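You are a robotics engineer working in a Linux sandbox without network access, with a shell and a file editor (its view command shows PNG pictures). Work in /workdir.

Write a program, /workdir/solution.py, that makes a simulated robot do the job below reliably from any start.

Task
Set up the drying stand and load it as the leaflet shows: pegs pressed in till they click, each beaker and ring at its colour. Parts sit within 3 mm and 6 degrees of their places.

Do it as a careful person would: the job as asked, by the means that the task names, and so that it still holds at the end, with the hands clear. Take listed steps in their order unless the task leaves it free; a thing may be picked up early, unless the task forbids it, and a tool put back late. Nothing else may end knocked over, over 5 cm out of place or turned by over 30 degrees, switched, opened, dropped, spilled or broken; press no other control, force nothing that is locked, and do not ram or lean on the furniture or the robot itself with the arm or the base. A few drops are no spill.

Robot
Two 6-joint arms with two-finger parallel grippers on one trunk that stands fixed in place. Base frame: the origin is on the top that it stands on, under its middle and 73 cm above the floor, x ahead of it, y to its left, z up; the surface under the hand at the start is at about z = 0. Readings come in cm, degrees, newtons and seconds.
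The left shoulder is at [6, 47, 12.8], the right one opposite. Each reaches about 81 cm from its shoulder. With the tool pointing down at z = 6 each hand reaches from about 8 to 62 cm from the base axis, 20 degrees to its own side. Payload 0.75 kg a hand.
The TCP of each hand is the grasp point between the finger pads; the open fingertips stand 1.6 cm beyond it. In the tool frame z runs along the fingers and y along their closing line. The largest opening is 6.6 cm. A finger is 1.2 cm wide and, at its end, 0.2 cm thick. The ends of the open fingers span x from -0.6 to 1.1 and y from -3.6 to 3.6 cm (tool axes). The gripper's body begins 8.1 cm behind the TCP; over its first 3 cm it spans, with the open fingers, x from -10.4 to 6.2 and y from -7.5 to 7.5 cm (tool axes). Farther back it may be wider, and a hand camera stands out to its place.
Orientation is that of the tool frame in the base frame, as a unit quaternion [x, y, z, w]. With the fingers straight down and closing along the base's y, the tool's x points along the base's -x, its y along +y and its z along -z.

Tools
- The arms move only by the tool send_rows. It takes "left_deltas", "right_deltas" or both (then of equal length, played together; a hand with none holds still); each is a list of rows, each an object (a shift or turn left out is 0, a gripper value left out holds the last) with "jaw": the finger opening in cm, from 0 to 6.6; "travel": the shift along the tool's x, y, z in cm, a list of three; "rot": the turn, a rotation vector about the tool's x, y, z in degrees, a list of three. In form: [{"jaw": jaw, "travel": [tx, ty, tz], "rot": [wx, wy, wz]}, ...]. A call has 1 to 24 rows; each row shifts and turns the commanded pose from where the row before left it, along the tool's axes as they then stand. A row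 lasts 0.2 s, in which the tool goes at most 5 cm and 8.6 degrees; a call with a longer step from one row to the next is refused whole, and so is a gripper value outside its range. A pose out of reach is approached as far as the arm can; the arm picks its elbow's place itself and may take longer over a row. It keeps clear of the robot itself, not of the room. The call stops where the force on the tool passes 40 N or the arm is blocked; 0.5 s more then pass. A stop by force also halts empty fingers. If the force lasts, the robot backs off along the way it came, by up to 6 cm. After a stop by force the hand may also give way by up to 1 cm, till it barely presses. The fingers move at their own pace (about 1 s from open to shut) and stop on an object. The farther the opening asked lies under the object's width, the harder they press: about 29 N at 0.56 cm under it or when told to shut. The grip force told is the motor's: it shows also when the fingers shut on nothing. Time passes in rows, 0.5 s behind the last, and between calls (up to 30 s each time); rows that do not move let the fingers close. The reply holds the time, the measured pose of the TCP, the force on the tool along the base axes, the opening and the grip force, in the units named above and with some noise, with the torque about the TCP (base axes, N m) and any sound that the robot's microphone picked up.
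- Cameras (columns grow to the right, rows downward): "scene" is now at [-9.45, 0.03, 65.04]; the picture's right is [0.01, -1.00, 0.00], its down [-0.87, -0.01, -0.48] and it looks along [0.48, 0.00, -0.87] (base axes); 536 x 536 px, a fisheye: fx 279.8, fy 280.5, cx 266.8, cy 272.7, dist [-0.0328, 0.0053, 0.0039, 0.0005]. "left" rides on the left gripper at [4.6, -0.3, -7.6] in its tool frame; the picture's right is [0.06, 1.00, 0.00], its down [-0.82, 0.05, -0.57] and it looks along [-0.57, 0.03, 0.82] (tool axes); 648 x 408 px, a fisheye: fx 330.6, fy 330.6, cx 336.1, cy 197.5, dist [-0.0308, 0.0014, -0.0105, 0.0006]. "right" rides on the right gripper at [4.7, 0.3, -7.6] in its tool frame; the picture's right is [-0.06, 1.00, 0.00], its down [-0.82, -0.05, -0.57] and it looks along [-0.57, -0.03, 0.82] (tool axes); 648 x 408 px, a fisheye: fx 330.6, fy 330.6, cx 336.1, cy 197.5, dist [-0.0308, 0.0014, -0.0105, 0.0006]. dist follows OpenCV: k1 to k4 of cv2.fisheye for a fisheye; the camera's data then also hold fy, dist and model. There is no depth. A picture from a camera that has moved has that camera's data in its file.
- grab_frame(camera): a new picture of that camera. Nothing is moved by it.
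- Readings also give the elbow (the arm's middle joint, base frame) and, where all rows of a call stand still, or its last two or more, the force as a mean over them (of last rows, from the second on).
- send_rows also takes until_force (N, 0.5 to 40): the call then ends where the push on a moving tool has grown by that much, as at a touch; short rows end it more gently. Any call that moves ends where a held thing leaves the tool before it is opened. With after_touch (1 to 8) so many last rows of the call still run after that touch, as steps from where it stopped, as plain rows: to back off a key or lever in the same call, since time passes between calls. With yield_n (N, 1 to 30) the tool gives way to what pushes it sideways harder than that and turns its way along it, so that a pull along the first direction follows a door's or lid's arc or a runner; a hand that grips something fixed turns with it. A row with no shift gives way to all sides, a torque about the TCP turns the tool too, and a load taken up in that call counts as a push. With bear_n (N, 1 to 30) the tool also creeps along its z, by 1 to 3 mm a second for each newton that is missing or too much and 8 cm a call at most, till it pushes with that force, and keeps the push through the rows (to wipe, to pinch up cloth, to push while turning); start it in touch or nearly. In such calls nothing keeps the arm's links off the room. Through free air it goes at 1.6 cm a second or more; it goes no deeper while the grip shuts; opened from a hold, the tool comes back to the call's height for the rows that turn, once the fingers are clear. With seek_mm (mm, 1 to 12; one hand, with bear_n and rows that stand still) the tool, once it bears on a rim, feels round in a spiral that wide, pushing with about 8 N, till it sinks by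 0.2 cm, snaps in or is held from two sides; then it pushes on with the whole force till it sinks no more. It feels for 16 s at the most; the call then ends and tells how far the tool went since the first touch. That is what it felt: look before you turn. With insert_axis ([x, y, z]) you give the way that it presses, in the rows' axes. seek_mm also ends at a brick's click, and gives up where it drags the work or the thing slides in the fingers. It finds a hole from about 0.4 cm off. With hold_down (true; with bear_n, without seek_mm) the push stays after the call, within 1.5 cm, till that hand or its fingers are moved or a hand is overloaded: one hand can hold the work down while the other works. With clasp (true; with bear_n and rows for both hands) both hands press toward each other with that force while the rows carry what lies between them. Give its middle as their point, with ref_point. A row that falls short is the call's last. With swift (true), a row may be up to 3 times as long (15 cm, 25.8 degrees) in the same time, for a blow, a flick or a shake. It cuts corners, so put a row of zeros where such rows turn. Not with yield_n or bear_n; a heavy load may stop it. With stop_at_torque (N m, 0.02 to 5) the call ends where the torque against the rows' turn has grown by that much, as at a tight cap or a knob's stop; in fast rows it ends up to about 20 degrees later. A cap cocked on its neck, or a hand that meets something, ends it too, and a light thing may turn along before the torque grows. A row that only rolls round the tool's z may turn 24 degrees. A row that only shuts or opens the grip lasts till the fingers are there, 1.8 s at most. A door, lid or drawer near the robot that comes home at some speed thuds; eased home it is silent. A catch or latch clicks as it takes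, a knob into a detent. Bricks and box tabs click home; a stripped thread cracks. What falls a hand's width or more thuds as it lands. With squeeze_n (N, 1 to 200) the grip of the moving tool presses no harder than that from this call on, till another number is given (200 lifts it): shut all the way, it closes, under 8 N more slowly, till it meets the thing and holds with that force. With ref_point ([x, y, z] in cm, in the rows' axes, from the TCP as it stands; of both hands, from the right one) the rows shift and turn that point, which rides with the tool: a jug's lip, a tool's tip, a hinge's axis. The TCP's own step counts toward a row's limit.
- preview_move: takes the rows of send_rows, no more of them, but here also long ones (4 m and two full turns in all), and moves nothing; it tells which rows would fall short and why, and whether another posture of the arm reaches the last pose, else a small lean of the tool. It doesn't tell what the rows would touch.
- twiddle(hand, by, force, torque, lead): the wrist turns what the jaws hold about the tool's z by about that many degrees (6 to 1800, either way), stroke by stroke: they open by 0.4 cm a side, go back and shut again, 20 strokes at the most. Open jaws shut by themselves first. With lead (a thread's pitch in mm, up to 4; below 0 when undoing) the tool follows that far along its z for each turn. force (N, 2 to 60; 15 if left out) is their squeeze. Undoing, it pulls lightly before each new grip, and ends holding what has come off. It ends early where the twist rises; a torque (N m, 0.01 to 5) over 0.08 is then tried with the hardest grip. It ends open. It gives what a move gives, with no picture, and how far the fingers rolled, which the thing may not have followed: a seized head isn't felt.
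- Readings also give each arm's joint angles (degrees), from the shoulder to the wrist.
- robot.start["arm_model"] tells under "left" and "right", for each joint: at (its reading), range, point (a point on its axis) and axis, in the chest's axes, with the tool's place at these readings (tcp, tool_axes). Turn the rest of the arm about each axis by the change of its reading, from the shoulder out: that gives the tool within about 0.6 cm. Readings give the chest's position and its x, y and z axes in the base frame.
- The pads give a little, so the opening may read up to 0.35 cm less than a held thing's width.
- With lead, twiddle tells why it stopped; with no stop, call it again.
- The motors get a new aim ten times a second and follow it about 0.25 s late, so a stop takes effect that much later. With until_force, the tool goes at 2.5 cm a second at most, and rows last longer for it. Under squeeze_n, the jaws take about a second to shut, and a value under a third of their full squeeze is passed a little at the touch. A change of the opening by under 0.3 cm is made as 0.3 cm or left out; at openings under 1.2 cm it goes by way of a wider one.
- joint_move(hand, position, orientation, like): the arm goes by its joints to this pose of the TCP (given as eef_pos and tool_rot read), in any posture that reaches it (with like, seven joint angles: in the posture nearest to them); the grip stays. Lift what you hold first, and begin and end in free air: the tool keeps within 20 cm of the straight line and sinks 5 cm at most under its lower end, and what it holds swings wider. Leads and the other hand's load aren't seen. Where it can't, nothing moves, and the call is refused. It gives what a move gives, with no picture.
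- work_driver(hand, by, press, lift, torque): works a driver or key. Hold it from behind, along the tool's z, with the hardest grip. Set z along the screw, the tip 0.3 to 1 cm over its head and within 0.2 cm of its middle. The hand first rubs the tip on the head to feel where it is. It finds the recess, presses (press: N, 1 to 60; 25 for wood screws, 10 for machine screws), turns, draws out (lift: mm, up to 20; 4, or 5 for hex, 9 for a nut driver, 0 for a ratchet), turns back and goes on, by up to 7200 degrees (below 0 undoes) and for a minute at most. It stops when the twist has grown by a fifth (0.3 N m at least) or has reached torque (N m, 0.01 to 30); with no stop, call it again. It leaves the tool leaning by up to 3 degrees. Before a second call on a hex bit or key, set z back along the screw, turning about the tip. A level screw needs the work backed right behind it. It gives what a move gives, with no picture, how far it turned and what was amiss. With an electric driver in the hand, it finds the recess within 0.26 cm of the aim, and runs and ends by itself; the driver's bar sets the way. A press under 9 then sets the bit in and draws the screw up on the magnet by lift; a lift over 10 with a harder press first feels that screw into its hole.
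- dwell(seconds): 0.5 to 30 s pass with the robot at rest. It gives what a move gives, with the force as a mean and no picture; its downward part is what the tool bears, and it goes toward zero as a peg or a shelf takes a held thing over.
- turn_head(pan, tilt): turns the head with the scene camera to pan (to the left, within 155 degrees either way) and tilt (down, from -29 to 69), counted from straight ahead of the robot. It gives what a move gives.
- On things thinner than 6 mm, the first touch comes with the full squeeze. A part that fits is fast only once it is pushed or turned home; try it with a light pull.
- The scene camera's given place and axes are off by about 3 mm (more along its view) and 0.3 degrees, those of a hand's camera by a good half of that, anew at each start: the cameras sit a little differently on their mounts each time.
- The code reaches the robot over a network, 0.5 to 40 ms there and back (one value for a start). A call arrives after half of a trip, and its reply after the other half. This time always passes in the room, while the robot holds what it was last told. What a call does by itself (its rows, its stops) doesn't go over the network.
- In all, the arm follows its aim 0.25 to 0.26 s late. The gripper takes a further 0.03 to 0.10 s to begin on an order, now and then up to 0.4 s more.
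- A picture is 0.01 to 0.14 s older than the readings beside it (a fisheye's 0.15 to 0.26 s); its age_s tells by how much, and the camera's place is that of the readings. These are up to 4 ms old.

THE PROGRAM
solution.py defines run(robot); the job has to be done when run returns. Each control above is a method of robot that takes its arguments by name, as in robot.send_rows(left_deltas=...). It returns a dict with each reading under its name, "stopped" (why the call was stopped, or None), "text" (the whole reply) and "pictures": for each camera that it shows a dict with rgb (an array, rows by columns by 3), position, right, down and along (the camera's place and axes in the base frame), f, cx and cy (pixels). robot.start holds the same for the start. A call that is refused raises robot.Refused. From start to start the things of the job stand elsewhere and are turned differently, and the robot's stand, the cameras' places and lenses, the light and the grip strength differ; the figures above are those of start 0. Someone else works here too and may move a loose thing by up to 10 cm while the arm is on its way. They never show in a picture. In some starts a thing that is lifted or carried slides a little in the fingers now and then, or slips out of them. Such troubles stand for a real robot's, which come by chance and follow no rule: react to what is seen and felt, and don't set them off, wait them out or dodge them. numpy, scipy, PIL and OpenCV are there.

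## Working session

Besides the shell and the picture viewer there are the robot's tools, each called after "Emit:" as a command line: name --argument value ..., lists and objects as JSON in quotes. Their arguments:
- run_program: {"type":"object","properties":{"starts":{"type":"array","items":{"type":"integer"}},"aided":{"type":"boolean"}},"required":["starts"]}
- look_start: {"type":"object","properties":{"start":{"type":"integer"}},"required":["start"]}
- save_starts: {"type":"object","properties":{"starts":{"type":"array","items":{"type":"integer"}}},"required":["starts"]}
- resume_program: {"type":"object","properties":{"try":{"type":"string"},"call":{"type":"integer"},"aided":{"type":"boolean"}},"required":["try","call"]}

Start 0 reads:
time: 0.0
left_eef_pos: [32.15, 14.42, 21.67]
left_tool_rot: [0.003, 1.0, 0.006, -0.005]
left_ft_force: [-0.2, -0.3, 0.5]
left_moment: [-0.03, 0.01, 0.0]
left_opening: 6.59
left_finger_force: 0.1
left_joint angles: [51.2, 12.1, 0.0, 76.5, 0.1, 92.4, 50.9]
left_elbow: [13.59, 37.59, 40.9]
right_eef_pos: [33.31, -11.3, 21.65]
right_tool_rot: [-0.003, 1.0, -0.006, -0.006]
right_ft_force: [0.1, 0.0, -0.3]
right_moment: [-0.07, 0.01, 0.0]
right_opening: 6.59
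right_finger_force: 0.1
right_joint angles: [52.5, 19.0, 0.0, 66.4, 0.2, 95.6, 52.2]
right_elbow: [15.41, -34.8, 39.21]
chest position: [-0.02, -0.02, 12.8]
chest axes: [[1.0, 0.0, 0.0], [0.0, 1.0, 0.0], [0.0, 0.0, 1.0]]
head pan, tilt: [0.3, 61.0]
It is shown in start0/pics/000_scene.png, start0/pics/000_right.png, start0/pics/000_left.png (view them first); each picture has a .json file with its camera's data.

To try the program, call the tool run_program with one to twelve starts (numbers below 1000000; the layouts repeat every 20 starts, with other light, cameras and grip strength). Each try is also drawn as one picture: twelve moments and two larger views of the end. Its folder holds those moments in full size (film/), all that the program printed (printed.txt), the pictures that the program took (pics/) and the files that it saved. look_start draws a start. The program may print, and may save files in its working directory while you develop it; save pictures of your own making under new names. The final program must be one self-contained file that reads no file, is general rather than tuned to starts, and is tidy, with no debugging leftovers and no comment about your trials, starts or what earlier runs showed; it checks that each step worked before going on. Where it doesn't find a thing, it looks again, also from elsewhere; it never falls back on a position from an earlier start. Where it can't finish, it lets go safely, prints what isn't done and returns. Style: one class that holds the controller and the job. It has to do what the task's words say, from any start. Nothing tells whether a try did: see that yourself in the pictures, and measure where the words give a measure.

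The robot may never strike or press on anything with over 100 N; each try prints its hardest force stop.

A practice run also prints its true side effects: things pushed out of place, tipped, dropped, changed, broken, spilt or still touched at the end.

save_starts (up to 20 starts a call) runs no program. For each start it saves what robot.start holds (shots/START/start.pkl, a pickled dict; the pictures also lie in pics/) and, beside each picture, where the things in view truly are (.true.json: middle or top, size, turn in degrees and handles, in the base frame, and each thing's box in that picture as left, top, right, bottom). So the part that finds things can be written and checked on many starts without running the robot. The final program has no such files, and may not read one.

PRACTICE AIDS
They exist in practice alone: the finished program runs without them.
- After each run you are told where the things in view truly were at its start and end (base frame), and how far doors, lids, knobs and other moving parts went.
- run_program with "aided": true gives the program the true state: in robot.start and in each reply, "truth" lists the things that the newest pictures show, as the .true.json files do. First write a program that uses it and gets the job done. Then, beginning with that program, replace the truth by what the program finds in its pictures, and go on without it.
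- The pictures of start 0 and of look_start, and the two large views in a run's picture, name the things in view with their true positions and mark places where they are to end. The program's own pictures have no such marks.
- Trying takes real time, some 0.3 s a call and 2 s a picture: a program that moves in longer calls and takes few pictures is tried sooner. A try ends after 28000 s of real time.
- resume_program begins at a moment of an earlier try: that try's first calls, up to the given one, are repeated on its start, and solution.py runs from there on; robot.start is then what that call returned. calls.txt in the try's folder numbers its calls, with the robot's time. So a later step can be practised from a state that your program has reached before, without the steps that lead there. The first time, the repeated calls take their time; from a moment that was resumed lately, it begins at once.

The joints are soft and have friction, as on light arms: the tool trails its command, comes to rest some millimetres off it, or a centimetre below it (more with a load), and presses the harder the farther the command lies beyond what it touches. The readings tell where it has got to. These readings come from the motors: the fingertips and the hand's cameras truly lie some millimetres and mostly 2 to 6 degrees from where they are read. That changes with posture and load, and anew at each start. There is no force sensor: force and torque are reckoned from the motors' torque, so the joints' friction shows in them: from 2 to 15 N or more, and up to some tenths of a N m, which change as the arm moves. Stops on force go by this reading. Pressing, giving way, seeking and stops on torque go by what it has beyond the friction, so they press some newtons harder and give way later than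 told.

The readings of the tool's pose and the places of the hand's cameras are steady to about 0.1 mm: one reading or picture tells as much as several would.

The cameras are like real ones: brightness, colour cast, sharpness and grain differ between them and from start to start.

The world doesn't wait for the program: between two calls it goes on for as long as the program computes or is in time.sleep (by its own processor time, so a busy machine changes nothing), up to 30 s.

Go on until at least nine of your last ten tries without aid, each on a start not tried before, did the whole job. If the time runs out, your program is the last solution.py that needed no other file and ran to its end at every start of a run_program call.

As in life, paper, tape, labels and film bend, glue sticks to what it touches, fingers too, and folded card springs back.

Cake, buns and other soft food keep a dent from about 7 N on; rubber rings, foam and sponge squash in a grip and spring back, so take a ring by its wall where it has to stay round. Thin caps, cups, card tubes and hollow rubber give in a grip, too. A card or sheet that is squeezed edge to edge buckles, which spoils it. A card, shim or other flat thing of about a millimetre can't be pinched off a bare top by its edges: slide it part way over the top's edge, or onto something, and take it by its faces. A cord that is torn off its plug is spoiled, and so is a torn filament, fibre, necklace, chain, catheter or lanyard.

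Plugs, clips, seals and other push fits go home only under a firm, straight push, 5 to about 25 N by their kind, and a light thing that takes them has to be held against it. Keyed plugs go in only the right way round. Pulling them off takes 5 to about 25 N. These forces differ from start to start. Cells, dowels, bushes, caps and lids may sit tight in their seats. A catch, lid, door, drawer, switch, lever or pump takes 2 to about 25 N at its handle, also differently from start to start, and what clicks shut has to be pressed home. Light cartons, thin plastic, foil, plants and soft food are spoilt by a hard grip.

```bash
cd /workdir; ls -laR . | head -50; cat start0/pics/*.json; nproc; free -g; python3 -V; pip list 2>/dev/null
```

```text
.:
total 16
drwxr-xr-x  4 agent agent 4096 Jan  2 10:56 .
drwxr-xr-x 22 root  root  4096 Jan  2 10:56 ..
drwxr-xr-x  2 agent agent 4096 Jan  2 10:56 pics
drwxr-xr-x  3 agent agent 4096 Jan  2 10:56 start0

./pics:
total 8
drwxr-xr-x 2 agent agent 4096 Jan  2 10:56 .
drwxr-xr-x 4 agent agent 4096 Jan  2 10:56 ..

./start0:
total 12
drwxr-xr-x 3 agent agent 4096 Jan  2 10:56 .
drwxr-xr-x 4 agent agent 4096 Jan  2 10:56 ..
drwxr-xr-x 2 agent agent 4096 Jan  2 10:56 pics

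./start0/pics:
total 1188
drwxr-xr-x 2 agent agent   4096 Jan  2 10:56 .
drwxr-xr-x 3 agent agent   4096 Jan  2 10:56 ..
-rw-r--r-- 1 agent agent    269 Jan  1  1970 000_left.json
-rw-r--r-- 1 agent agent 392984 Jan  1  1970 000_left.png
-rw-r--r-- 1 agent agent    275 Jan  1  1970 000_right.json
-rw-r--r-- 1 agent agent 423926 Jan  1  1970 000_right.png
-rw-r--r-- 1 agent agent    267 Jan  1  1970 000_scene.json
-rw-r--r-- 1 agent agent 374603 Jan  1  1970 000_scene.png
{"position": [27.7, 13.98, 29.19], "right": [-0.0548, 0.9984, 0.0148], "down": [0.822, 0.0367, 0.5684], "along": [0.5669, 0.0432, -0.8227], "f": 330.6, "cx": 336.1, "cy": 197.5, "fy": 330.6, "dist": [-0.0308, 0.0014, -0.0105, 0.0006], "model": "fisheye", "age_s": 0.21}{"position": [28.77, -10.96, 29.42], "right": [0.0545, 0.9984, -0.0113], "down": [0.8231, -0.0385, 0.5666], "along": [0.5653, -0.0401, -0.8239], "f": 330.6, "cx": 336.1, "cy": 197.5, "fy": 330.6, "dist": [-0.0308, 0.0014, -0.0105, 0.0006], "model": "fisheye", "age_s": 0.238}{"position": [-9.45, 0.03, 65.04], "right": [0.0059, -1.0, 0.0], "down": [-0.8747, -0.0052, -0.4847], "along": [0.4847, 0.0029, -0.8747], "f": 279.8, "cx": 266.8, "cy": 272.7, "fy": 280.5, "dist": [-0.0328, 0.0053, 0.0039, 0.0005], "model": "fisheye", "age_s": 0.216}2
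               total        used        free      shared  buff/cache   available
Mem:               3           0           3           0           0           3
Swap:              0           0           0
Python 3.13.15
```

View /workdir/start0/pics/000_scene.png

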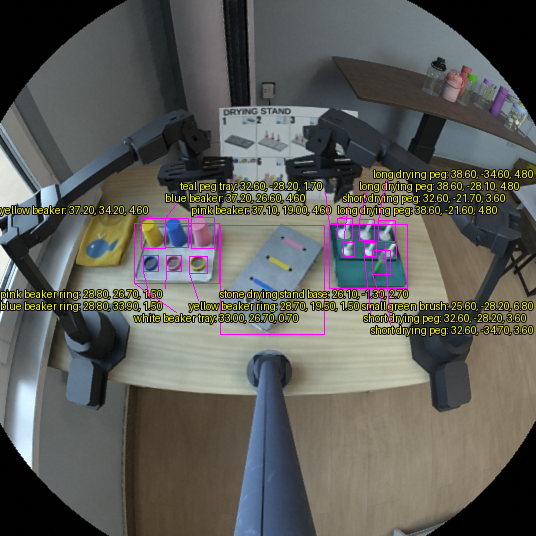

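View /workdir/start0/pics/000_right.png

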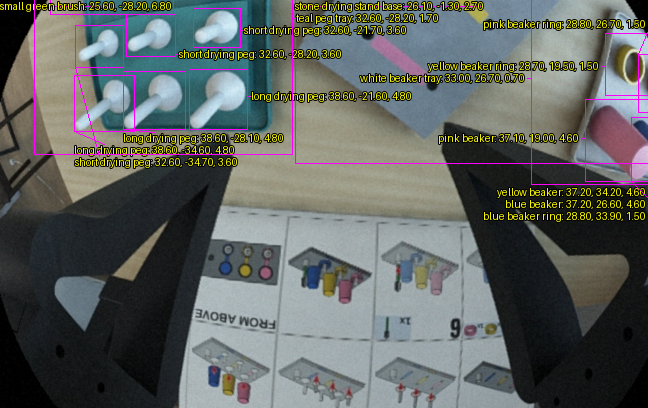

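View /workdir/start0/pics/000_left.png

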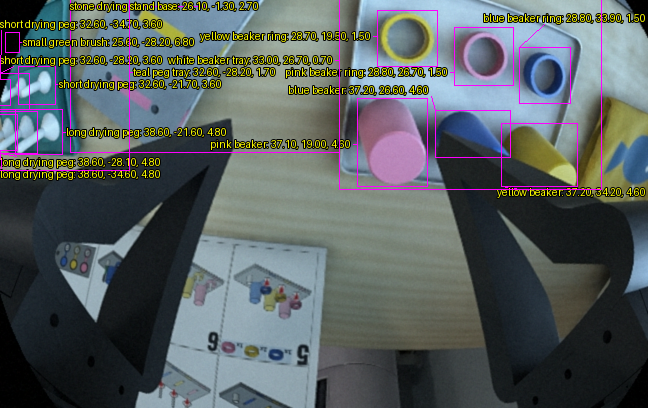

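Emit:
save_starts --starts '[0,1,2,3,4,5,6,7,8,9,10,11,12,13,14,15,16,17,18,19]'

```text
shots/0: start.pkl, pics/000_scene.true.json, pics/000_right.true.json, pics/000_left.true.json
shots/1: start.pkl, pics/000_scene.true.json, pics/000_right.true.json, pics/000_left.true.json
shots/2: start.pkl, pics/000_scene.true.json, pics/000_right.true.json, pics/000_left.true.json
shots/3: start.pkl, pics/000_scene.true.json, pics/000_right.true.json, pics/000_left.true.json
shots/4: start.pkl, pics/000_scene.true.json, pics/000_right.true.json, pics/000_left.true.json
shots/5: start.pkl, pics/000_scene.true.json, pics/000_right.true.json, pics/000_left.true.json
shots/6: start.pkl, pics/000_scene.true.json, pics/000_right.true.json, pics/000_left.true.json
shots/7: start.pkl, pics/000_scene.true.json, pics/000_right.true.json, pics/000_left.true.json
shots/8: start.pkl, pics/000_scene.true.json, pics/000_right.true.json, pics/000_left.true.json
shots/9: start.pkl, pics/000_scene.true.json, pics/000_right.true.json, pics/000_left.true.json
shots/10: start.pkl, pics/000_scene.true.json, pics/000_right.true.json, pics/000_left.true.json
shots/11: start.pkl, pics/000_scene.true.json, pics/000_right.true.json, pics/000_left.true.json
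shots/12: start.pkl, pics/000_scene.true.json, pics/000_right.true.json, pics/000_left.true.json
shots/13: start.pkl, pics/000_scene.true.json, pics/000_right.true.json, pics/000_left.true.json
shots/14: start.pkl, pics/000_scene.true.json, pics/000_right.true.json, pics/000_left.true.json
shots/15: start.pkl, pics/000_scene.true.json, pics/000_right.true.json, pics/000_left.true.json
shots/16: start.pkl, pics/000_scene.true.json, pics/000_right.true.json, pics/000_left.true.json
shots/17: start.pkl, pics/000_scene.true.json, pics/000_right.true.json, pics/000_left.true.json
shots/18: start.pkl, pics/000_scene.true.json, pics/000_right.true.json, pics/000_left.true.json
shots/19: start.pkl, pics/000_scene.true.json, pics/000_right.true.json, pics/000_left.true.json
```

```bash
cd /workdir; ls -R shots | head -40; for f in shots/0/pics/*.true.json; do echo $f; cat $f; echo; done; python3 -c "
import cv2, scipy, numpy, PIL
print(cv2.__version__, scipy.__version__, numpy.__version__, PIL.__version__)
import pickle
s=pickle.load(open('shots/0/start.pkl','rb'))
for k,v in s.items():
    if k!='pictures': print(k, repr(v))
for k,v in s['pictures'].items():
    print(k,{a:(b if a!='rgb' else b.shape) for a,b in v.items()})
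"
```

```text
shots:
0
1
10
11
12
13
14
15
16
17
18
19
2
3
4
5
6
7
8
9

shots/0:
pics
start.pkl

shots/0/pics:
000_left.json
000_left.png
000_left.true.json
000_right.json
000_right.png
000_right.true.json
000_scene.json
000_scene.png
000_scene.true.json

shots/1:
pics
start.pkl
shots/0/pics/000_left.true.json
{"time_s": 0.0, "things": [{"name": "stone drying stand base", "centre": [26.1, -1.3, 2.7], "size": [29.4, 14.4, 5.4], "yaw": 148.0, "tilt": 0, "foot_top_z": [0.0, 5.4], "box": [70, -156, 339, 152]}, {"name": "pink beaker", "centre": [37.1, 19.0, 4.6], "size": [5.2, 5.2, 7.8], "yaw": -90.0, "tilt": 0, "foot_top_z": [0.7, 8.5], "box": [357, 98, 427, 186]}, {"name": "pink beaker ring", "centre": [28.8, 26.7, 1.5], "size": [4.5, 4.5, 1.6], "yaw": -90.0, "tilt": 0, "foot_top_z": [0.7, 2.3], "box": [454, 27, 513, 85]}, {"name": "yellow beaker", "centre": [37.2, 34.2, 4.6], "size": [5.2, 5.2, 7.8], "yaw": -90.0, "tilt": 0, "foot_top_z": [0.7, 8.5], "box": [501, 123, 577, 186]}, {"name": "yellow beaker ring", "centre": [28.7, 19.5, 1.5], "size": [4.5, 4.5, 1.6], "yaw": -90.0, "tilt": 0, "foot_top_z": [0.7, 2.3], "box": [377, 10, 437, 66]}, {"name": "blue beaker", "centre": [37.2, 26.6, 4.6], "size": [5.2, 5.2, 7.8], "yaw": -90.0, "tilt": 0, "foot_top_z": [0.7, 8.5], "box": [435, 110, 510, 157]}, {"name": "blue beaker ring", "centre": [28.8, 33.9, 1.5], "size": [4.5, 4.5, 1.6], "yaw": -90.0, "tilt": 0, "foot_top_z": [0.7, 2.3], "box": [519, 47, 570, 103]}, {"name": "small green brush", "centre": [25.6, -28.2, 6.8], "size": [2.1, 2.1, 12.2], "yaw": -90.0, "tilt": 0, "foot_top_z": [0.7, 12.9], "box": [5, 32, 19, 52]}, {"name": "long drying peg", "centre": [38.6, -21.6, 4.8], "size": [3.8, 3.8, 7.9], "yaw": -90.0, "tilt": 0, "foot_top_z": [0.9, 8.8], "box": [15, 109, 62, 154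]}, {"name": "short drying peg", "centre": [32.6, -21.7, 3.6], "size": [2.9, 2.9, 5.5], "yaw": -90.0, "tilt": 0, "foot_top_z": [0.9, 6.4], "box": [18, 66, 55, 104]}, {"name": "long drying peg", "centre": [38.6, -28.1, 4.8], "size": [3.8, 3.8, 7.9], "yaw": -90.0, "tilt": 0, "foot_top_z": [0.9, 8.8], "box": [-4, 111, 37, 153]}, {"name": "short drying peg", "centre": [32.6, -28.2, 3.6], "size": [2.9, 2.9, 5.5], "yaw": -90.0, "tilt": 0, "foot_top_z": [0.9, 6.4], "box": [-2, 73, 29, 109]}, {"name": "long drying peg", "centre": [38.6, -34.6, 4.8], "size": [3.8, 3.8, 7.9], "yaw": -90.0, "tilt": 0, "foot_top_z": [0.9, 8.8], "box": [-15, 114, 17, 150]}, {"name": "short drying peg", "centre": [32.6, -34.7, 3.6], "size": [2.9, 2.9, 5.5], "yaw": -90.0, "tilt": 0, "foot_top_z": [0.9, 6.4], "box": [-8, 79, 10, 105]}, {"name": "white beaker tray", "centre": [33.0, 26.7, 0.7], "size": [23.0, 19.0, 1.4], "yaw": -90.0, "tilt": 0, "foot_top_z": [0.0, 1.5], "box": [339, -27, 601, 189]}, {"name": "teal peg tray", "centre": [32.6, -28.2, 1.7], "size": [21.0, 21.0, 3.4], "yaw": -90.0, "tilt": 0, "foot_top_z": [0.0, 3.5], "box": [-16, -46, 129, 170]}]}
shots/0/pics/000_right.true.json
{"time_s": 0.0, "things": [{"name": "stone drying stand base", "centre": [26.1, -1.3, 2.7], "size": [29.4, 14.4, 5.4], "yaw": 148.0, "tilt": 0, "foot_top_z": [0.0, 5.4], "box": [295, -155, 668, 163]}, {"name": "pink beaker", "centre": [37.1, 19.0, 4.6], "size": [5.2, 5.2, 7.8], "yaw": -90.0, "tilt": 0, "foot_top_z": [0.7, 8.5], "box": [585, 99, 655, 181]}, {"name": "pink beaker ring", "centre": [28.8, 26.7, 1.5], "size": [4.5, 4.5, 1.6], "yaw": -90.0, "tilt": 0, "foot_top_z": [0.7, 2.3], "box": [638, 54, 677, 112]}, {"name": "yellow beaker", "centre": [37.2, 34.2, 4.6], "size": [5.2, 5.2, 7.8], "yaw": -90.0, "tilt":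 0, "foot_top_z": [0.7, 8.5], "box": [658, 130, 689, 192]}, {"name": "yellow beaker ring", "centre": [28.7, 19.5, 1.5], "size": [4.5, 4.5, 1.6], "yaw": -90.0, "tilt": 0, "foot_top_z": [0.7, 2.3], "box": [605, 33, 653, 95]}, {"name": "blue beaker", "centre": [37.2, 26.6, 4.6], "size": [5.2, 5.2, 7.8], "yaw": -90.0, "tilt": 0, "foot_top_z": [0.7, 8.5], "box": [631, 117, 679, 181]}, {"name": "blue beaker ring", "centre": [28.8, 33.9, 1.5], "size": [4.5, 4.5, 1.6], "yaw": -90.0, "tilt": 0, "foot_top_z": [0.7, 2.3], "box": [663, 75, 683, 119]}, {"name": "small green brush", "centre": [25.6, -28.2, 6.8], "size": [2.1, 2.1, 12.2], "yaw": -90.0, "tilt": 0, "foot_top_z": [0.7, 12.9], "box": [50, -81, 173, 14]}, {"name": "long drying peg", "centre": [38.6, -21.6, 4.8], "size": [3.8, 3.8, 7.9], "yaw": -90.0, "tilt": 0, "foot_top_z": [0.9, 8.8], "box": [189, 69, 247, 129]}, {"name": "short drying peg", "centre": [32.6, -21.7, 3.6], "size": [2.9, 2.9, 5.5], "yaw": -90.0, "tilt": 0, "foot_top_z": [0.9, 6.4], "box": [193, 8, 240, 47]}, {"name": "long drying peg", "centre": [38.6, -28.1, 4.8], "size": [3.8, 3.8, 7.9], "yaw": -90.0, "tilt": 0, "foot_top_z": [0.9, 8.8], "box": [123, 71, 185, 129]}, {"name": "short drying peg", "centre": [32.6, -28.2, 3.6], "size": [2.9, 2.9, 5.5], "yaw": -90.0, "tilt": 0, "foot_top_z": [0.9, 6.4], "box": [126, 14, 175, 56]}, {"name": "long drying peg", "centre": [38.6, -34.6, 4.8], "size": [3.8, 3.8, 7.9], "yaw": -90.0, "tilt": 0, "foot_top_z": [0.9, 8.8], "box": [74, 75, 134, 131]}, {"name": "short drying peg", "centre": [32.6, -34.7, 3.6], "size": [2.9, 2.9, 5.5], "yaw": -90.0, "tilt": 0, "foot_top_z": [0.9, 6.4], "box": [75, 25, 123, 67]}, {"name": "white beaker tray", "centre": [33.0, 26.7, 0.7], "size": [23.0, 19.0, 1.4], "yaw": -90.0, "tilt": 0, "foot_top_z":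 [0.0, 1.5], "box": [531, -30, 689, 184]}, {"name": "teal peg tray", "centre": [32.6, -28.2, 1.7], "size": [21.0, 21.0, 3.4], "yaw": -90.0, "tilt": 0, "foot_top_z": [0.0, 3.5], "box": [34, -101, 292, 154]}]}
shots/0/pics/000_scene.true.json
{"time_s": 0.0, "things": [{"name": "stone drying stand base", "centre": [26.1, -1.3, 2.7], "size": [29.4, 14.4, 5.4], "yaw": 148.0, "tilt": 0, "foot_top_z": [0.0, 5.4], "box": [220, 225, 324, 334]}, {"name": "pink beaker", "centre": [37.1, 19.0, 4.6], "size": [5.2, 5.2, 7.8], "yaw": -90.0, "tilt": 0, "foot_top_z": [0.7, 8.5], "box": [191, 217, 214, 248]}, {"name": "pink beaker ring", "centre": [28.8, 26.7, 1.5], "size": [4.5, 4.5, 1.6], "yaw": -90.0, "tilt": 0, "foot_top_z": [0.7, 2.3], "box": [166, 255, 181, 271]}, {"name": "yellow beaker", "centre": [37.2, 34.2, 4.6], "size": [5.2, 5.2, 7.8], "yaw": -90.0, "tilt": 0, "foot_top_z": [0.7, 8.5], "box": [141, 218, 165, 248]}, {"name": "yellow beaker ring", "centre": [28.7, 19.5, 1.5], "size": [4.5, 4.5, 1.6], "yaw": -90.0, "tilt": 0, "foot_top_z": [0.7, 2.3], "box": [189, 256, 207, 273]}, {"name": "blue beaker", "centre": [37.2, 26.6, 4.6], "size": [5.2, 5.2, 7.8], "yaw": -90.0, "tilt": 0, "foot_top_z": [0.7, 8.5], "box": [165, 218, 188, 247]}, {"name": "blue beaker ring", "centre": [28.8, 33.9, 1.5], "size": [4.5, 4.5, 1.6], "yaw": -90.0, "tilt": 0, "foot_top_z": [0.7, 2.3], "box": [143, 255, 158, 271]}, {"name": "small green brush", "centre": [25.6, -28.2, 6.8], "size": [2.1, 2.1, 12.2], "yaw": -90.0, "tilt": 0, "foot_top_z": [0.7, 12.9], "box": [372, 250, 390, 274]}, {"name": "long drying peg", "centre": [38.6, -21.6, 4.8], "size": [3.8, 3.8, 7.9], "yaw": -90.0, "tilt": 0, "foot_top_z": [0.9, 8.8], "box": [337, 218, 352, 239]}, {"name": "short drying peg", "centre": [32.6, -21.7, 3.6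], "size": [2.9, 2.9, 5.5], "yaw": -90.0, "tilt": 0, "foot_top_z": [0.9, 6.4], "box": [343, 242, 354, 256]}, {"name": "long drying peg", "centre": [38.6, -28.1, 4.8], "size": [3.8, 3.8, 7.9], "yaw": -90.0, "tilt": 0, "foot_top_z": [0.9, 8.8], "box": [359, 219, 374, 240]}, {"name": "short drying peg", "centre": [32.6, -28.2, 3.6], "size": [2.9, 2.9, 5.5], "yaw": -90.0, "tilt": 0, "foot_top_z": [0.9, 6.4], "box": [364, 242, 376, 256]}, {"name": "long drying peg", "centre": [38.6, -34.6, 4.8], "size": [3.8, 3.8, 7.9], "yaw": -90.0, "tilt": 0, "foot_top_z": [0.9, 8.8], "box": [378, 220, 395, 241]}, {"name": "short drying peg", "centre": [32.6, -34.7, 3.6], "size": [2.9, 2.9, 5.5], "yaw": -90.0, "tilt": 0, "foot_top_z": [0.9, 6.4], "box": [385, 243, 396, 257]}, {"name": "white beaker tray", "centre": [33.0, 26.7, 0.7], "size": [23.0, 19.0, 1.4], "yaw": -90.0, "tilt": 0, "foot_top_z": [0.0, 1.5], "box": [134, 223, 219, 283]}, {"name": "teal peg tray", "centre": [32.6, -28.2, 1.7], "size": [21.0, 21.0, 3.4], "yaw": -90.0, "tilt": 0, "foot_top_z": [0.0, 3.5], "box": [329, 224, 407, 288]}]}
4.12.0 1.16.1 2.3.5 12.3.0
stopped None
text 'time: 0.0\nleft_eef_pos: [32.15, 14.42, 21.67]\nleft_tool_rot: [0.003, 1.0, 0.006, -0.005]\nleft_ft_force: [-0.2, -0.3, 0.5]\nleft_moment: [-0.03, 0.01, 0.0]\nleft_opening: 6.59\nleft_finger_force: 0.1\nleft_joint angles: [51.2, 12.1, 0.0, 76.5, 0.1, 92.4, 50.9]\nleft_elbow: [13.59, 37.59, 40.9]\nright_eef_pos: [33.31, -11.3, 21.65]\nright_tool_rot: [-0.003, 1.0, -0.006, -0.006]\nright_ft_force: [0.1, 0.0, -0.3]\nright_moment: [-0.07, 0.01, 0.0]\nright_opening: 6.59\nright_finger_force: 0.1\nright_joint angles: [52.5, 19.0, 0.0, 66.4, 0.2, 95.6, 52.2]\nright_elbow: [15.41, -34.8, 39.21]\nchest position: [-0.02, -0.02, 12.8]\nchest axes: [[1.0, 0.0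, 0.0], [0.0, 1.0, 0.0], [0.0, 0.0, 1.0]]\nhead pan, tilt: [0.3, 61.0]'
time 0.0
left_eef_pos [32.15, 14.42, 21.67]
left_tool_rot [0.003, 1.0, 0.006, -0.005]
left_ft_force [-0.2, -0.3, 0.5]
left_moment [-0.03, 0.01, 0.0]
left_opening 6.59
left_finger_force 0.1
left_joint angles [51.2, 12.1, 0.0, 76.5, 0.1, 92.4, 50.9]
left_elbow [13.59, 37.59, 40.9]
right_eef_pos [33.31, -11.3, 21.65]
right_tool_rot [-0.003, 1.0, -0.006, -0.006]
right_ft_force [0.1, 0.0, -0.3]
right_moment [-0.07, 0.01, 0.0]
right_opening 6.59
right_finger_force 0.1
right_joint angles [52.5, 19.0, 0.0, 66.4, 0.2, 95.6, 52.2]
right_elbow [15.41, -34.8, 39.21]
chest position [-0.02, -0.02, 12.8]
chest axes [[1.0, 0.0, 0.0], [0.0, 1.0, 0.0], [0.0, 0.0, 1.0]]
head pan, tilt [0.3, 61.0]
arm_model {'left': {'at': [51.22, 12.11, 0.0, 76.45, 0.06, 92.39, 50.9], 'range': [[-175.0, 175.0], [-104.0, 70.0], [0.0, 0.0], [2.0, 178.0], [-175.0, 175.0], [-105.0, 126.0], [-175.0, 175.0]], 'point': [[6.0, 47.0, -4.8], [6.0, 47.0, 0.0], [6.0, 47.0, 0.0], [13.59, 37.55, 28.09], [26.11, 21.97, 28.59], [32.37, 14.17, 28.84], [32.26, 14.3, 18.36]], 'axis': [[0.0, 0.0, -1.0], [0.7796, 0.6263, 0.0], [0.0, 0.0, 0.0], [0.7796, 0.6263, 0.0], [-0.6261, 0.7793, -0.0251], [0.7796, 0.6263, -0.0011], [0.0113, -0.0124, 0.9999]], 'slides': [False, False, False, False, False, False, False], 'tcp': [32.16, 14.42, 8.87], 'tool_axes': [[-0.9999, 0.0048, 0.0106], [0.0049, 0.9999, 0.0123], [-0.0105, 0.0124, -0.9999]]}, 'right': {'at': [52.52, 19.01, 0.0, 66.4, 0.17, 95.6, 52.18], 'range': [[-175.0, 175.0], [-104.0, 70.0], [0.0, 0.0], [2.0, 178.0], [-175.0, 175.0], [-105.0, 126.0], [-175.0, 175.0]], 'point': [[6.0, -47.0, -4.8], [6.0, -47.0, 0.0], [6.0, -47.0, 0.0], [15.37, -34.78, 26.43], [27.5, -18.96, 28.03], [33.57, -11.05, 28.83], [33.43, -11.17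, 18.35]], 'axis': [[0.0, 0.0, 1.0], [-0.7936, 0.6085, 0.0], [0.0, 0.0, 0.0], [-0.7936, 0.6085, 0.0], [0.6065, 0.791, 0.08], [-0.7937, 0.6083, 0.003], [-0.0131, -0.0121, -0.9998]], 'slides': [False, False, False, False, False, False, False], 'tcp': [33.32, -11.29, 8.86], 'tool_axes': [[-0.9999, -0.0054, 0.0124], [-0.0055, 0.9999, -0.012], [-0.0123, -0.0121, -0.9999]]}}
scene {'position': array([-9.450e+00,  3.000e-02,  6.504e+01]), 'right': array([ 0.0059, -1.    ,  0.    ]), 'down': array([-0.8747, -0.0052, -0.4847]), 'along': array([ 0.4847,  0.0029, -0.8747]), 'f': 279.8, 'cx': 266.8, 'cy': 272.7, 'fy': 280.5, 'dist': array([-0.0328,  0.0053,  0.0039,  0.0005]), 'model': 'fisheye', 'age_s': 0.216, 'rgb': (536, 536, 3)}
right {'position': array([ 28.77, -10.96,  29.42]), 'right': array([ 0.0545,  0.9984, -0.0113]), 'down': array([ 0.8231, -0.0385,  0.5666]), 'along': array([ 0.5653, -0.0401, -0.8239]), 'f': 330.6, 'cx': 336.1, 'cy': 197.5, 'fy': 330.6, 'dist': array([-0.0308,  0.0014, -0.0105,  0.0006]), 'model': 'fisheye', 'age_s': 0.238, 'rgb': (408, 648, 3)}
left {'position': array([27.7 , 13.98, 29.19]), 'right': array([-0.0548,  0.9984,  0.0148]), 'down': array([0.822 , 0.0367, 0.5684]), 'along': array([ 0.5669,  0.0432, -0.8227]), 'f': 330.6, 'cx': 336.1, 'cy': 197.5, 'fy': 330.6, 'dist': array([-0.0308,  0.0014, -0.0105,  0.0006]), 'model': 'fisheye', 'age_s': 0.21, 'rgb': (408, 648, 3)}
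```

```bash
cd /workdir; mkdir -p v; python3 -c "
import cv2, numpy as np, json
for g in range(4):
    ims=[]
    for s in range(g*5,g*5+5):
        im=cv2.imread(f'shots/{s}/pics/000_scene.png')[80:380,70:470]
        im=cv2.resize(im,None,fx=1.6,fy=1.6,interpolation=cv2.INTER_CUBIC)
        cv2.putText(im,str(s),(10,30),0,1,(0,0,255),2)
        ims.append(im)
    ims.append(ims[0]*0)
    cv2.imwrite(f'v/m{g}.png',np.vstack([np.hstack(ims[:3]),np.hstack(ims[3:])]))
for s in range(20):
    t=json.load(open(f'shots/{s}/pics/000_scene.true.json'))
    print(s)
    for x in t['things']: print('   ',x['name'],x['centre'],x['size'],x['yaw'],x['foot_top_z'], {k:v for k,v in x.items() if k not in ('name','centre','size','yaw','foot_top_z','box','tilt')} or '')
" > v/truth.txt; head -120 v/truth.txt
```

```text
0
    stone drying stand base [26.1, -1.3, 2.7] [29.4, 14.4, 5.4] 148.0 [0.0, 5.4] 
    pink beaker [37.1, 19.0, 4.6] [5.2, 5.2, 7.8] -90.0 [0.7, 8.5] 
    pink beaker ring [28.8, 26.7, 1.5] [4.5, 4.5, 1.6] -90.0 [0.7, 2.3] 
    yellow beaker [37.2, 34.2, 4.6] [5.2, 5.2, 7.8] -90.0 [0.7, 8.5] 
    yellow beaker ring [28.7, 19.5, 1.5] [4.5, 4.5, 1.6] -90.0 [0.7, 2.3] 
    blue beaker [37.2, 26.6, 4.6] [5.2, 5.2, 7.8] -90.0 [0.7, 8.5] 
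    blue beaker ring [28.8, 33.9, 1.5] [4.5, 4.5, 1.6] -90.0 [0.7, 2.3] 
    small green brush [25.6, -28.2, 6.8] [2.1, 2.1, 12.2] -90.0 [0.7, 12.9] 
    long drying peg [38.6, -21.6, 4.8] [3.8, 3.8, 7.9] -90.0 [0.9, 8.8] 
    short drying peg [32.6, -21.7, 3.6] [2.9, 2.9, 5.5] -90.0 [0.9, 6.4] 
    long drying peg [38.6, -28.1, 4.8] [3.8, 3.8, 7.9] -90.0 [0.9, 8.8] 
    short drying peg [32.6, -28.2, 3.6] [2.9, 2.9, 5.5] -90.0 [0.9, 6.4] 
    long drying peg [38.6, -34.6, 4.8] [3.8, 3.8, 7.9] -90.0 [0.9, 8.8] 
    short drying peg [32.6, -34.7, 3.6] [2.9, 2.9, 5.5] -90.0 [0.9, 6.4] 
    white beaker tray [33.0, 26.7, 0.7] [23.0, 19.0, 1.4] -90.0 [0.0, 1.5] 
    teal peg tray [32.6, -28.2, 1.7] [21.0, 21.0, 3.4] -90.0 [0.0, 3.5] 
1
    stone drying stand base [30.5, 1.2, 2.7] [29.4, 14.4, 5.4] -25.0 [0.0, 5.4] 
    pink beaker [37.4, 20.2, 4.6] [5.2, 5.2, 7.8] -90.0 [0.7, 8.5] 
    pink beaker ring [28.9, 27.7, 1.5] [4.5, 4.5, 1.6] -90.0 [0.7, 2.3] 
    yellow beaker [37.3, 35.4, 4.6] [5.2, 5.2, 7.8] -90.0 [0.7, 8.5] 
    yellow beaker ring [28.9, 20.5, 1.5] [4.5, 4.5, 1.6] -90.0 [0.7, 2.3] 
    blue beaker [37.3, 27.8, 4.6] [5.2, 5.2, 7.8] -90.0 [0.7, 8.5] 
    blue beaker ring [28.9, 34.9, 1.5] [4.5, 4.5, 1.6] -90.0 [0.7, 2.3] 
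    small green brush [25.5, -28.5, 6.8] [2.1, 2.1, 12.2] -86.0 [0.7, 12.9] 
    long drying peg [38.1, -21.1, 4.8] [3.8, 3.8, 7.9] -86.0 [0.9, 8.8] 
    short drying peg [32.1, -21.6, 3.6] [2.9, 2.9, 5.5] -86.0 [0.9, 6.4] 
    long drying peg [38.5, -27.6, 4.8] [3.8, 3.8, 7.9] -86.0 [0.9, 8.8] 
    short drying peg [32.5, -28.0, 3.6] [2.9, 2.9, 5.5] -86.0 [0.9, 6.4] 
    long drying peg [39.0, -34.1, 4.8] [3.8, 3.8, 7.9] -86.0 [0.9, 8.8] 
    short drying peg [33.0, -34.5, 3.6] [2.9, 2.9, 5.5] -86.0 [0.9, 6.4] 
    white beaker tray [33.1, 27.7, 0.7] [23.0, 19.0, 1.4] -90.0 [0.0, 1.5] 
    teal peg tray [32.5, -28.0, 1.7] [21.0, 21.0, 3.4] -86.0 [0.0, 3.5] 
2
    stone drying stand base [35.6, 0.2, 2.7] [29.4, 14.4, 5.4] 85.0 [0.0, 5.4] 
    pink beaker [37.2, 21.9, 4.6] [5.2, 5.2, 7.8] -90.0 [0.7, 8.5] 
    pink beaker ring [28.8, 29.5, 1.5] [4.5, 4.5, 1.6] -90.0 [0.7, 2.3] 
    yellow beaker [37.2, 37.1, 4.6] [5.2, 5.2, 7.8] -90.0 [0.7, 8.5] 
    yellow beaker ring [28.8, 22.3, 1.5] [4.5, 4.5, 1.6] -90.0 [0.7, 2.3] 
    blue beaker [37.2, 29.5, 4.6] [5.2, 5.2, 7.8] -90.0 [0.7, 8.5] 
    blue beaker ring [28.8, 36.7, 1.5] [4.5, 4.5, 1.6] -90.0 [0.7, 2.3] 
    small green brush [24.6, -27.2, 6.8] [2.1, 2.1, 12.2] -92.0 [0.7, 12.9] 
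    long drying peg [37.8, -21.2, 4.8] [3.8, 3.8, 7.9] -92.0 [0.9, 8.8] 
    short drying peg [31.8, -21.0, 3.6] [2.9, 2.9, 5.5] -92.0 [0.9, 6.4] 
    long drying peg [37.6, -27.7, 4.8] [3.8, 3.8, 7.9] -92.0 [0.9, 8.8] 
    short drying peg [31.6, -27.5, 3.6] [2.9, 2.9, 5.5] -92.0 [0.9, 6.4] 
    long drying peg [37.3, -34.2, 4.8] [3.8, 3.8, 7.9] -92.0 [0.9, 8.8] 
    short drying peg [31.3, -34.0, 3.6] [2.9, 2.9, 5.5] -92.0 [0.9, 6.4] 
    teal peg tray [31.6, -27.5, 1.7] [21.0, 21.0, 3.4] -92.0 [0.0, 3.5] 
    white beaker tray [33.0, 29.5, 0.7] [23.0, 19.0, 1.4] -90.0 [0.0, 1.5] 
3
    stone drying stand base [28.9, 2.8, 2.7] [29.4, 14.4, 5.4] 164.0 [0.0, 5.4] 
    pink beaker [37.2, 22.5, 4.6] [5.2, 5.2, 7.8] -94.0 [0.7, 8.5] 
    pink beaker ring [29.3, 30.6, 1.5] [4.5, 4.5, 1.6] -94.0 [0.7, 2.3] 
    yellow beaker [38.1, 37.7, 4.6] [5.2, 5.2, 7.8] -94.0 [0.7, 8.5] 
    yellow beaker ring [28.8, 23.5, 1.5] [4.5, 4.5, 1.6] -94.0 [0.7, 2.3] 
    blue beaker [37.7, 30.1, 4.6] [5.2, 5.2, 7.8] -94.0 [0.7, 8.5] 
    blue beaker ring [29.7, 37.8, 1.5] [4.5, 4.5, 1.6] -94.0 [0.7, 2.3] 
    small green brush [26.4, -28.3, 6.8] [2.1, 2.1, 12.2] -81.0 [0.7, 12.9] 
    long drying peg [38.3, -19.9, 4.8] [3.8, 3.8, 7.9] -81.0 [0.9, 8.8] 
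    short drying peg [32.3, -20.8, 3.6] [2.9, 2.9, 5.5] -81.0 [0.9, 6.4] 
    long drying peg [39.2, -26.4, 4.8] [3.8, 3.8, 7.9] -81.0 [0.9, 8.8] 
    short drying peg [33.3, -27.3, 3.6] [2.9, 2.9, 5.5] -81.0 [0.9, 6.4] 
    long drying peg [40.2, -32.8, 4.8] [3.8, 3.8, 7.9] -81.0 [0.9, 8.8] 
    short drying peg [34.3, -33.7, 3.6] [2.9, 2.9, 5.5] -81.0 [0.9, 6.4] 
    teal peg tray [33.3, -27.3, 1.7] [21.0, 21.0, 3.4] -81.0 [0.0, 3.5] 
    white beaker tray [33.5, 30.4, 0.7] [23.0, 19.0, 1.4] -94.0 [0.0, 1.5] 
4
    stone drying stand base [31.3, -0.7, 2.7] [29.4, 14.4, 5.4] -149.0 [0.0, 5.4] 
    pink beaker [37.9, 19.7, 4.6] [5.2, 5.2, 7.8] -88.0 [0.7, 8.5] 
    pink beaker ring [29.2, 27.1, 1.5] [4.5, 4.5, 1.6] -88.0 [0.7, 2.3] 
    yellow beaker [37.4, 34.9, 4.6] [5.2, 5.2, 7.8] -88.0 [0.7, 8.5] 
    yellow beaker ring [29.5, 19.9, 1.5] [4.5, 4.5, 1.6] -88.0 [0.7, 2.3] 
    blue beaker [37.6, 27.3, 4.6] [5.2, 5.2, 7.8] -88.0 [0.7, 8.5] 
    blue beaker ring [29.0, 34.3, 1.5] [4.5, 4.5, 1.6] -88.0 [0.7, 2.3] 
    small green brush [25.5, -27.7, 6.8] [2.1, 2.1, 12.2] -94.0 [0.7, 12.9] 
    long drying peg [38.9, -22.1, 4.8] [3.8, 3.8, 7.9] -94.0 [0.9, 8.8] 
    short drying peg [32.9, -21.7, 3.6] [2.9, 2.9, 5.5] -94.0 [0.9, 6.4] 
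    long drying peg [38.5, -28.6, 4.8] [3.8, 3.8, 7.9] -94.0 [0.9, 8.8] 
    short drying peg [32.5, -28.2, 3.6] [2.9, 2.9, 5.5] -94.0 [0.9, 6.4] 
    long drying peg [38.1, -35.0, 4.8] [3.8, 3.8, 7.9] -94.0 [0.9, 8.8] 
    short drying peg [32.1, -34.7, 3.6] [2.9, 2.9, 5.5] -94.0 [0.9, 6.4] 
    white beaker tray [33.4, 27.2, 0.7] [23.0, 19.0, 1.4] -88.0 [0.0, 1.5] 
    teal peg tray [32.5, -28.2, 1.7] [21.0, 21.0, 3.4] -94.0 [0.0, 3.5] 
5
    stone drying stand base [34.8, -4.5, 2.7] [29.4, 14.4, 5.4] -174.0 [0.0, 5.4] 
    pink beaker [37.7, 21.1, 4.6] [5.2, 5.2, 7.8] -88.0 [0.7, 8.5] 
    pink beaker ring [29.0, 28.4, 1.5] [4.5, 4.5, 1.6] -88.0 [0.7, 2.3] 
    yellow beaker [37.1, 36.3, 4.6] [5.2, 5.2, 7.8] -88.0 [0.7, 8.5] 
    yellow beaker ring [29.3, 21.2, 1.5] [4.5, 4.5, 1.6] -88.0 [0.7, 2.3] 
    blue beaker [37.4, 28.7, 4.6] [5.2, 5.2, 7.8] -88.0 [0.7, 8.5] 
    blue beaker ring [28.8, 35.6, 1.5] [4.5, 4.5, 1.6] -88.0 [0.7, 2.3] 
    small green brush [25.8, -27.5, 6.8] [2.1, 2.1, 12.2] -97.0 [0.7, 12.9] 
    long drying peg [39.4, -22.5, 4.8] [3.8, 3.8, 7.9] -97.0 [0.9, 8.8] 
    short drying peg [33.5, -21.8, 3.6] [2.9, 2.9, 5.5] -97.0 [0.9, 6.4] 
    long drying peg [38.7, -29.0, 4.8] [3.8, 3.8, 7.9] -97.0 [0.9, 8.8] 
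    short drying peg [32.7, -28.3, 3.6] [2.9, 2.9, 5.5] -97.0 [0.9, 6.4] 
    long drying peg [37.9, -35.4, 4.8] [3.8, 3.8, 7.9] -97.0 [0.9, 8.8] 
    short drying peg [32.0, -34.7, 3.6] [2.9, 2.9, 5.5] -97.0 [0.9, 6.4] 
    teal peg tray [32.7, -28.3, 1.7] [21.0, 21.0, 3.4] -97.0 [0.0, 3.5] 
    white beaker tray [33.2, 28.6, 0.7] [23.0, 19.0, 1.4] -88.0 [0.0, 1.5] 
6
    stone drying stand base [29.8, -1.0, 2.7] [29.4, 14.4, 5.4] 35.0 [0.0, 5.4] 
    pink beaker [38.6, 20.4, 4.6] [5.2, 5.2, 7.8] -89.0 [0.7, 8.5] 
    pink beaker ring [30.1, 27.8, 1.5] [4.5, 4.5, 1.6] -89.0 [0.7, 2.3] 
    yellow beaker [38.4, 35.6, 4.6] [5.2, 5.2, 7.8] -89.0 [0.7, 8.5] 
    yellow beaker ring [30.2, 20.6, 1.5] [4.5, 4.5, 1.6] -89.0 [0.7, 2.3] 
    blue beaker [38.5, 28.0, 4.6] [5.2, 5.2, 7.8] -89.0 [0.7, 8.5] 
    blue beaker ring [30.0, 35.0, 1.5] [4.5, 4.5, 1.6] -89.0 [0.7, 2.3] 
    small green brush [27.0, -28.5, 6.8] [2.1, 2.1, 12.2] -90.0 [0.7, 12.9] 
    long drying peg [40.0, -22.0, 4.8] [3.8, 3.8, 7.9] -90.0 [0.9, 8.8] 
    short drying peg [34.0, -22.0, 3.6] [2.9, 2.9, 5.5] -90.0 [0.9, 6.4] 
    long drying peg [40.0, -28.5, 4.8] [3.8, 3.8, 7.9] -90.0 [0.9, 8.8] 
    short drying peg [34.0, -28.5, 3.6] [2.9, 2.9, 5.5] -90.0 [0.9, 6.4] 
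    long drying peg [40.0, -35.0, 4.8] [3.8, 3.8, 7.9] -90.0 [0.9, 8.8] 
    short drying peg [34.0, -35.0, 3.6] [2.9, 2.9, 5.5] -90.0 [0.9, 6.4] 
    white beaker tray [34.3, 27.9, 0.7] [23.0, 19.0, 1.4] -89.0 [0.0, 1.5] 
    teal peg tray [34.0, -28.5, 1.7] [21.0, 21.0, 3.4] -90.0 [0.0, 3.5] 
7
```

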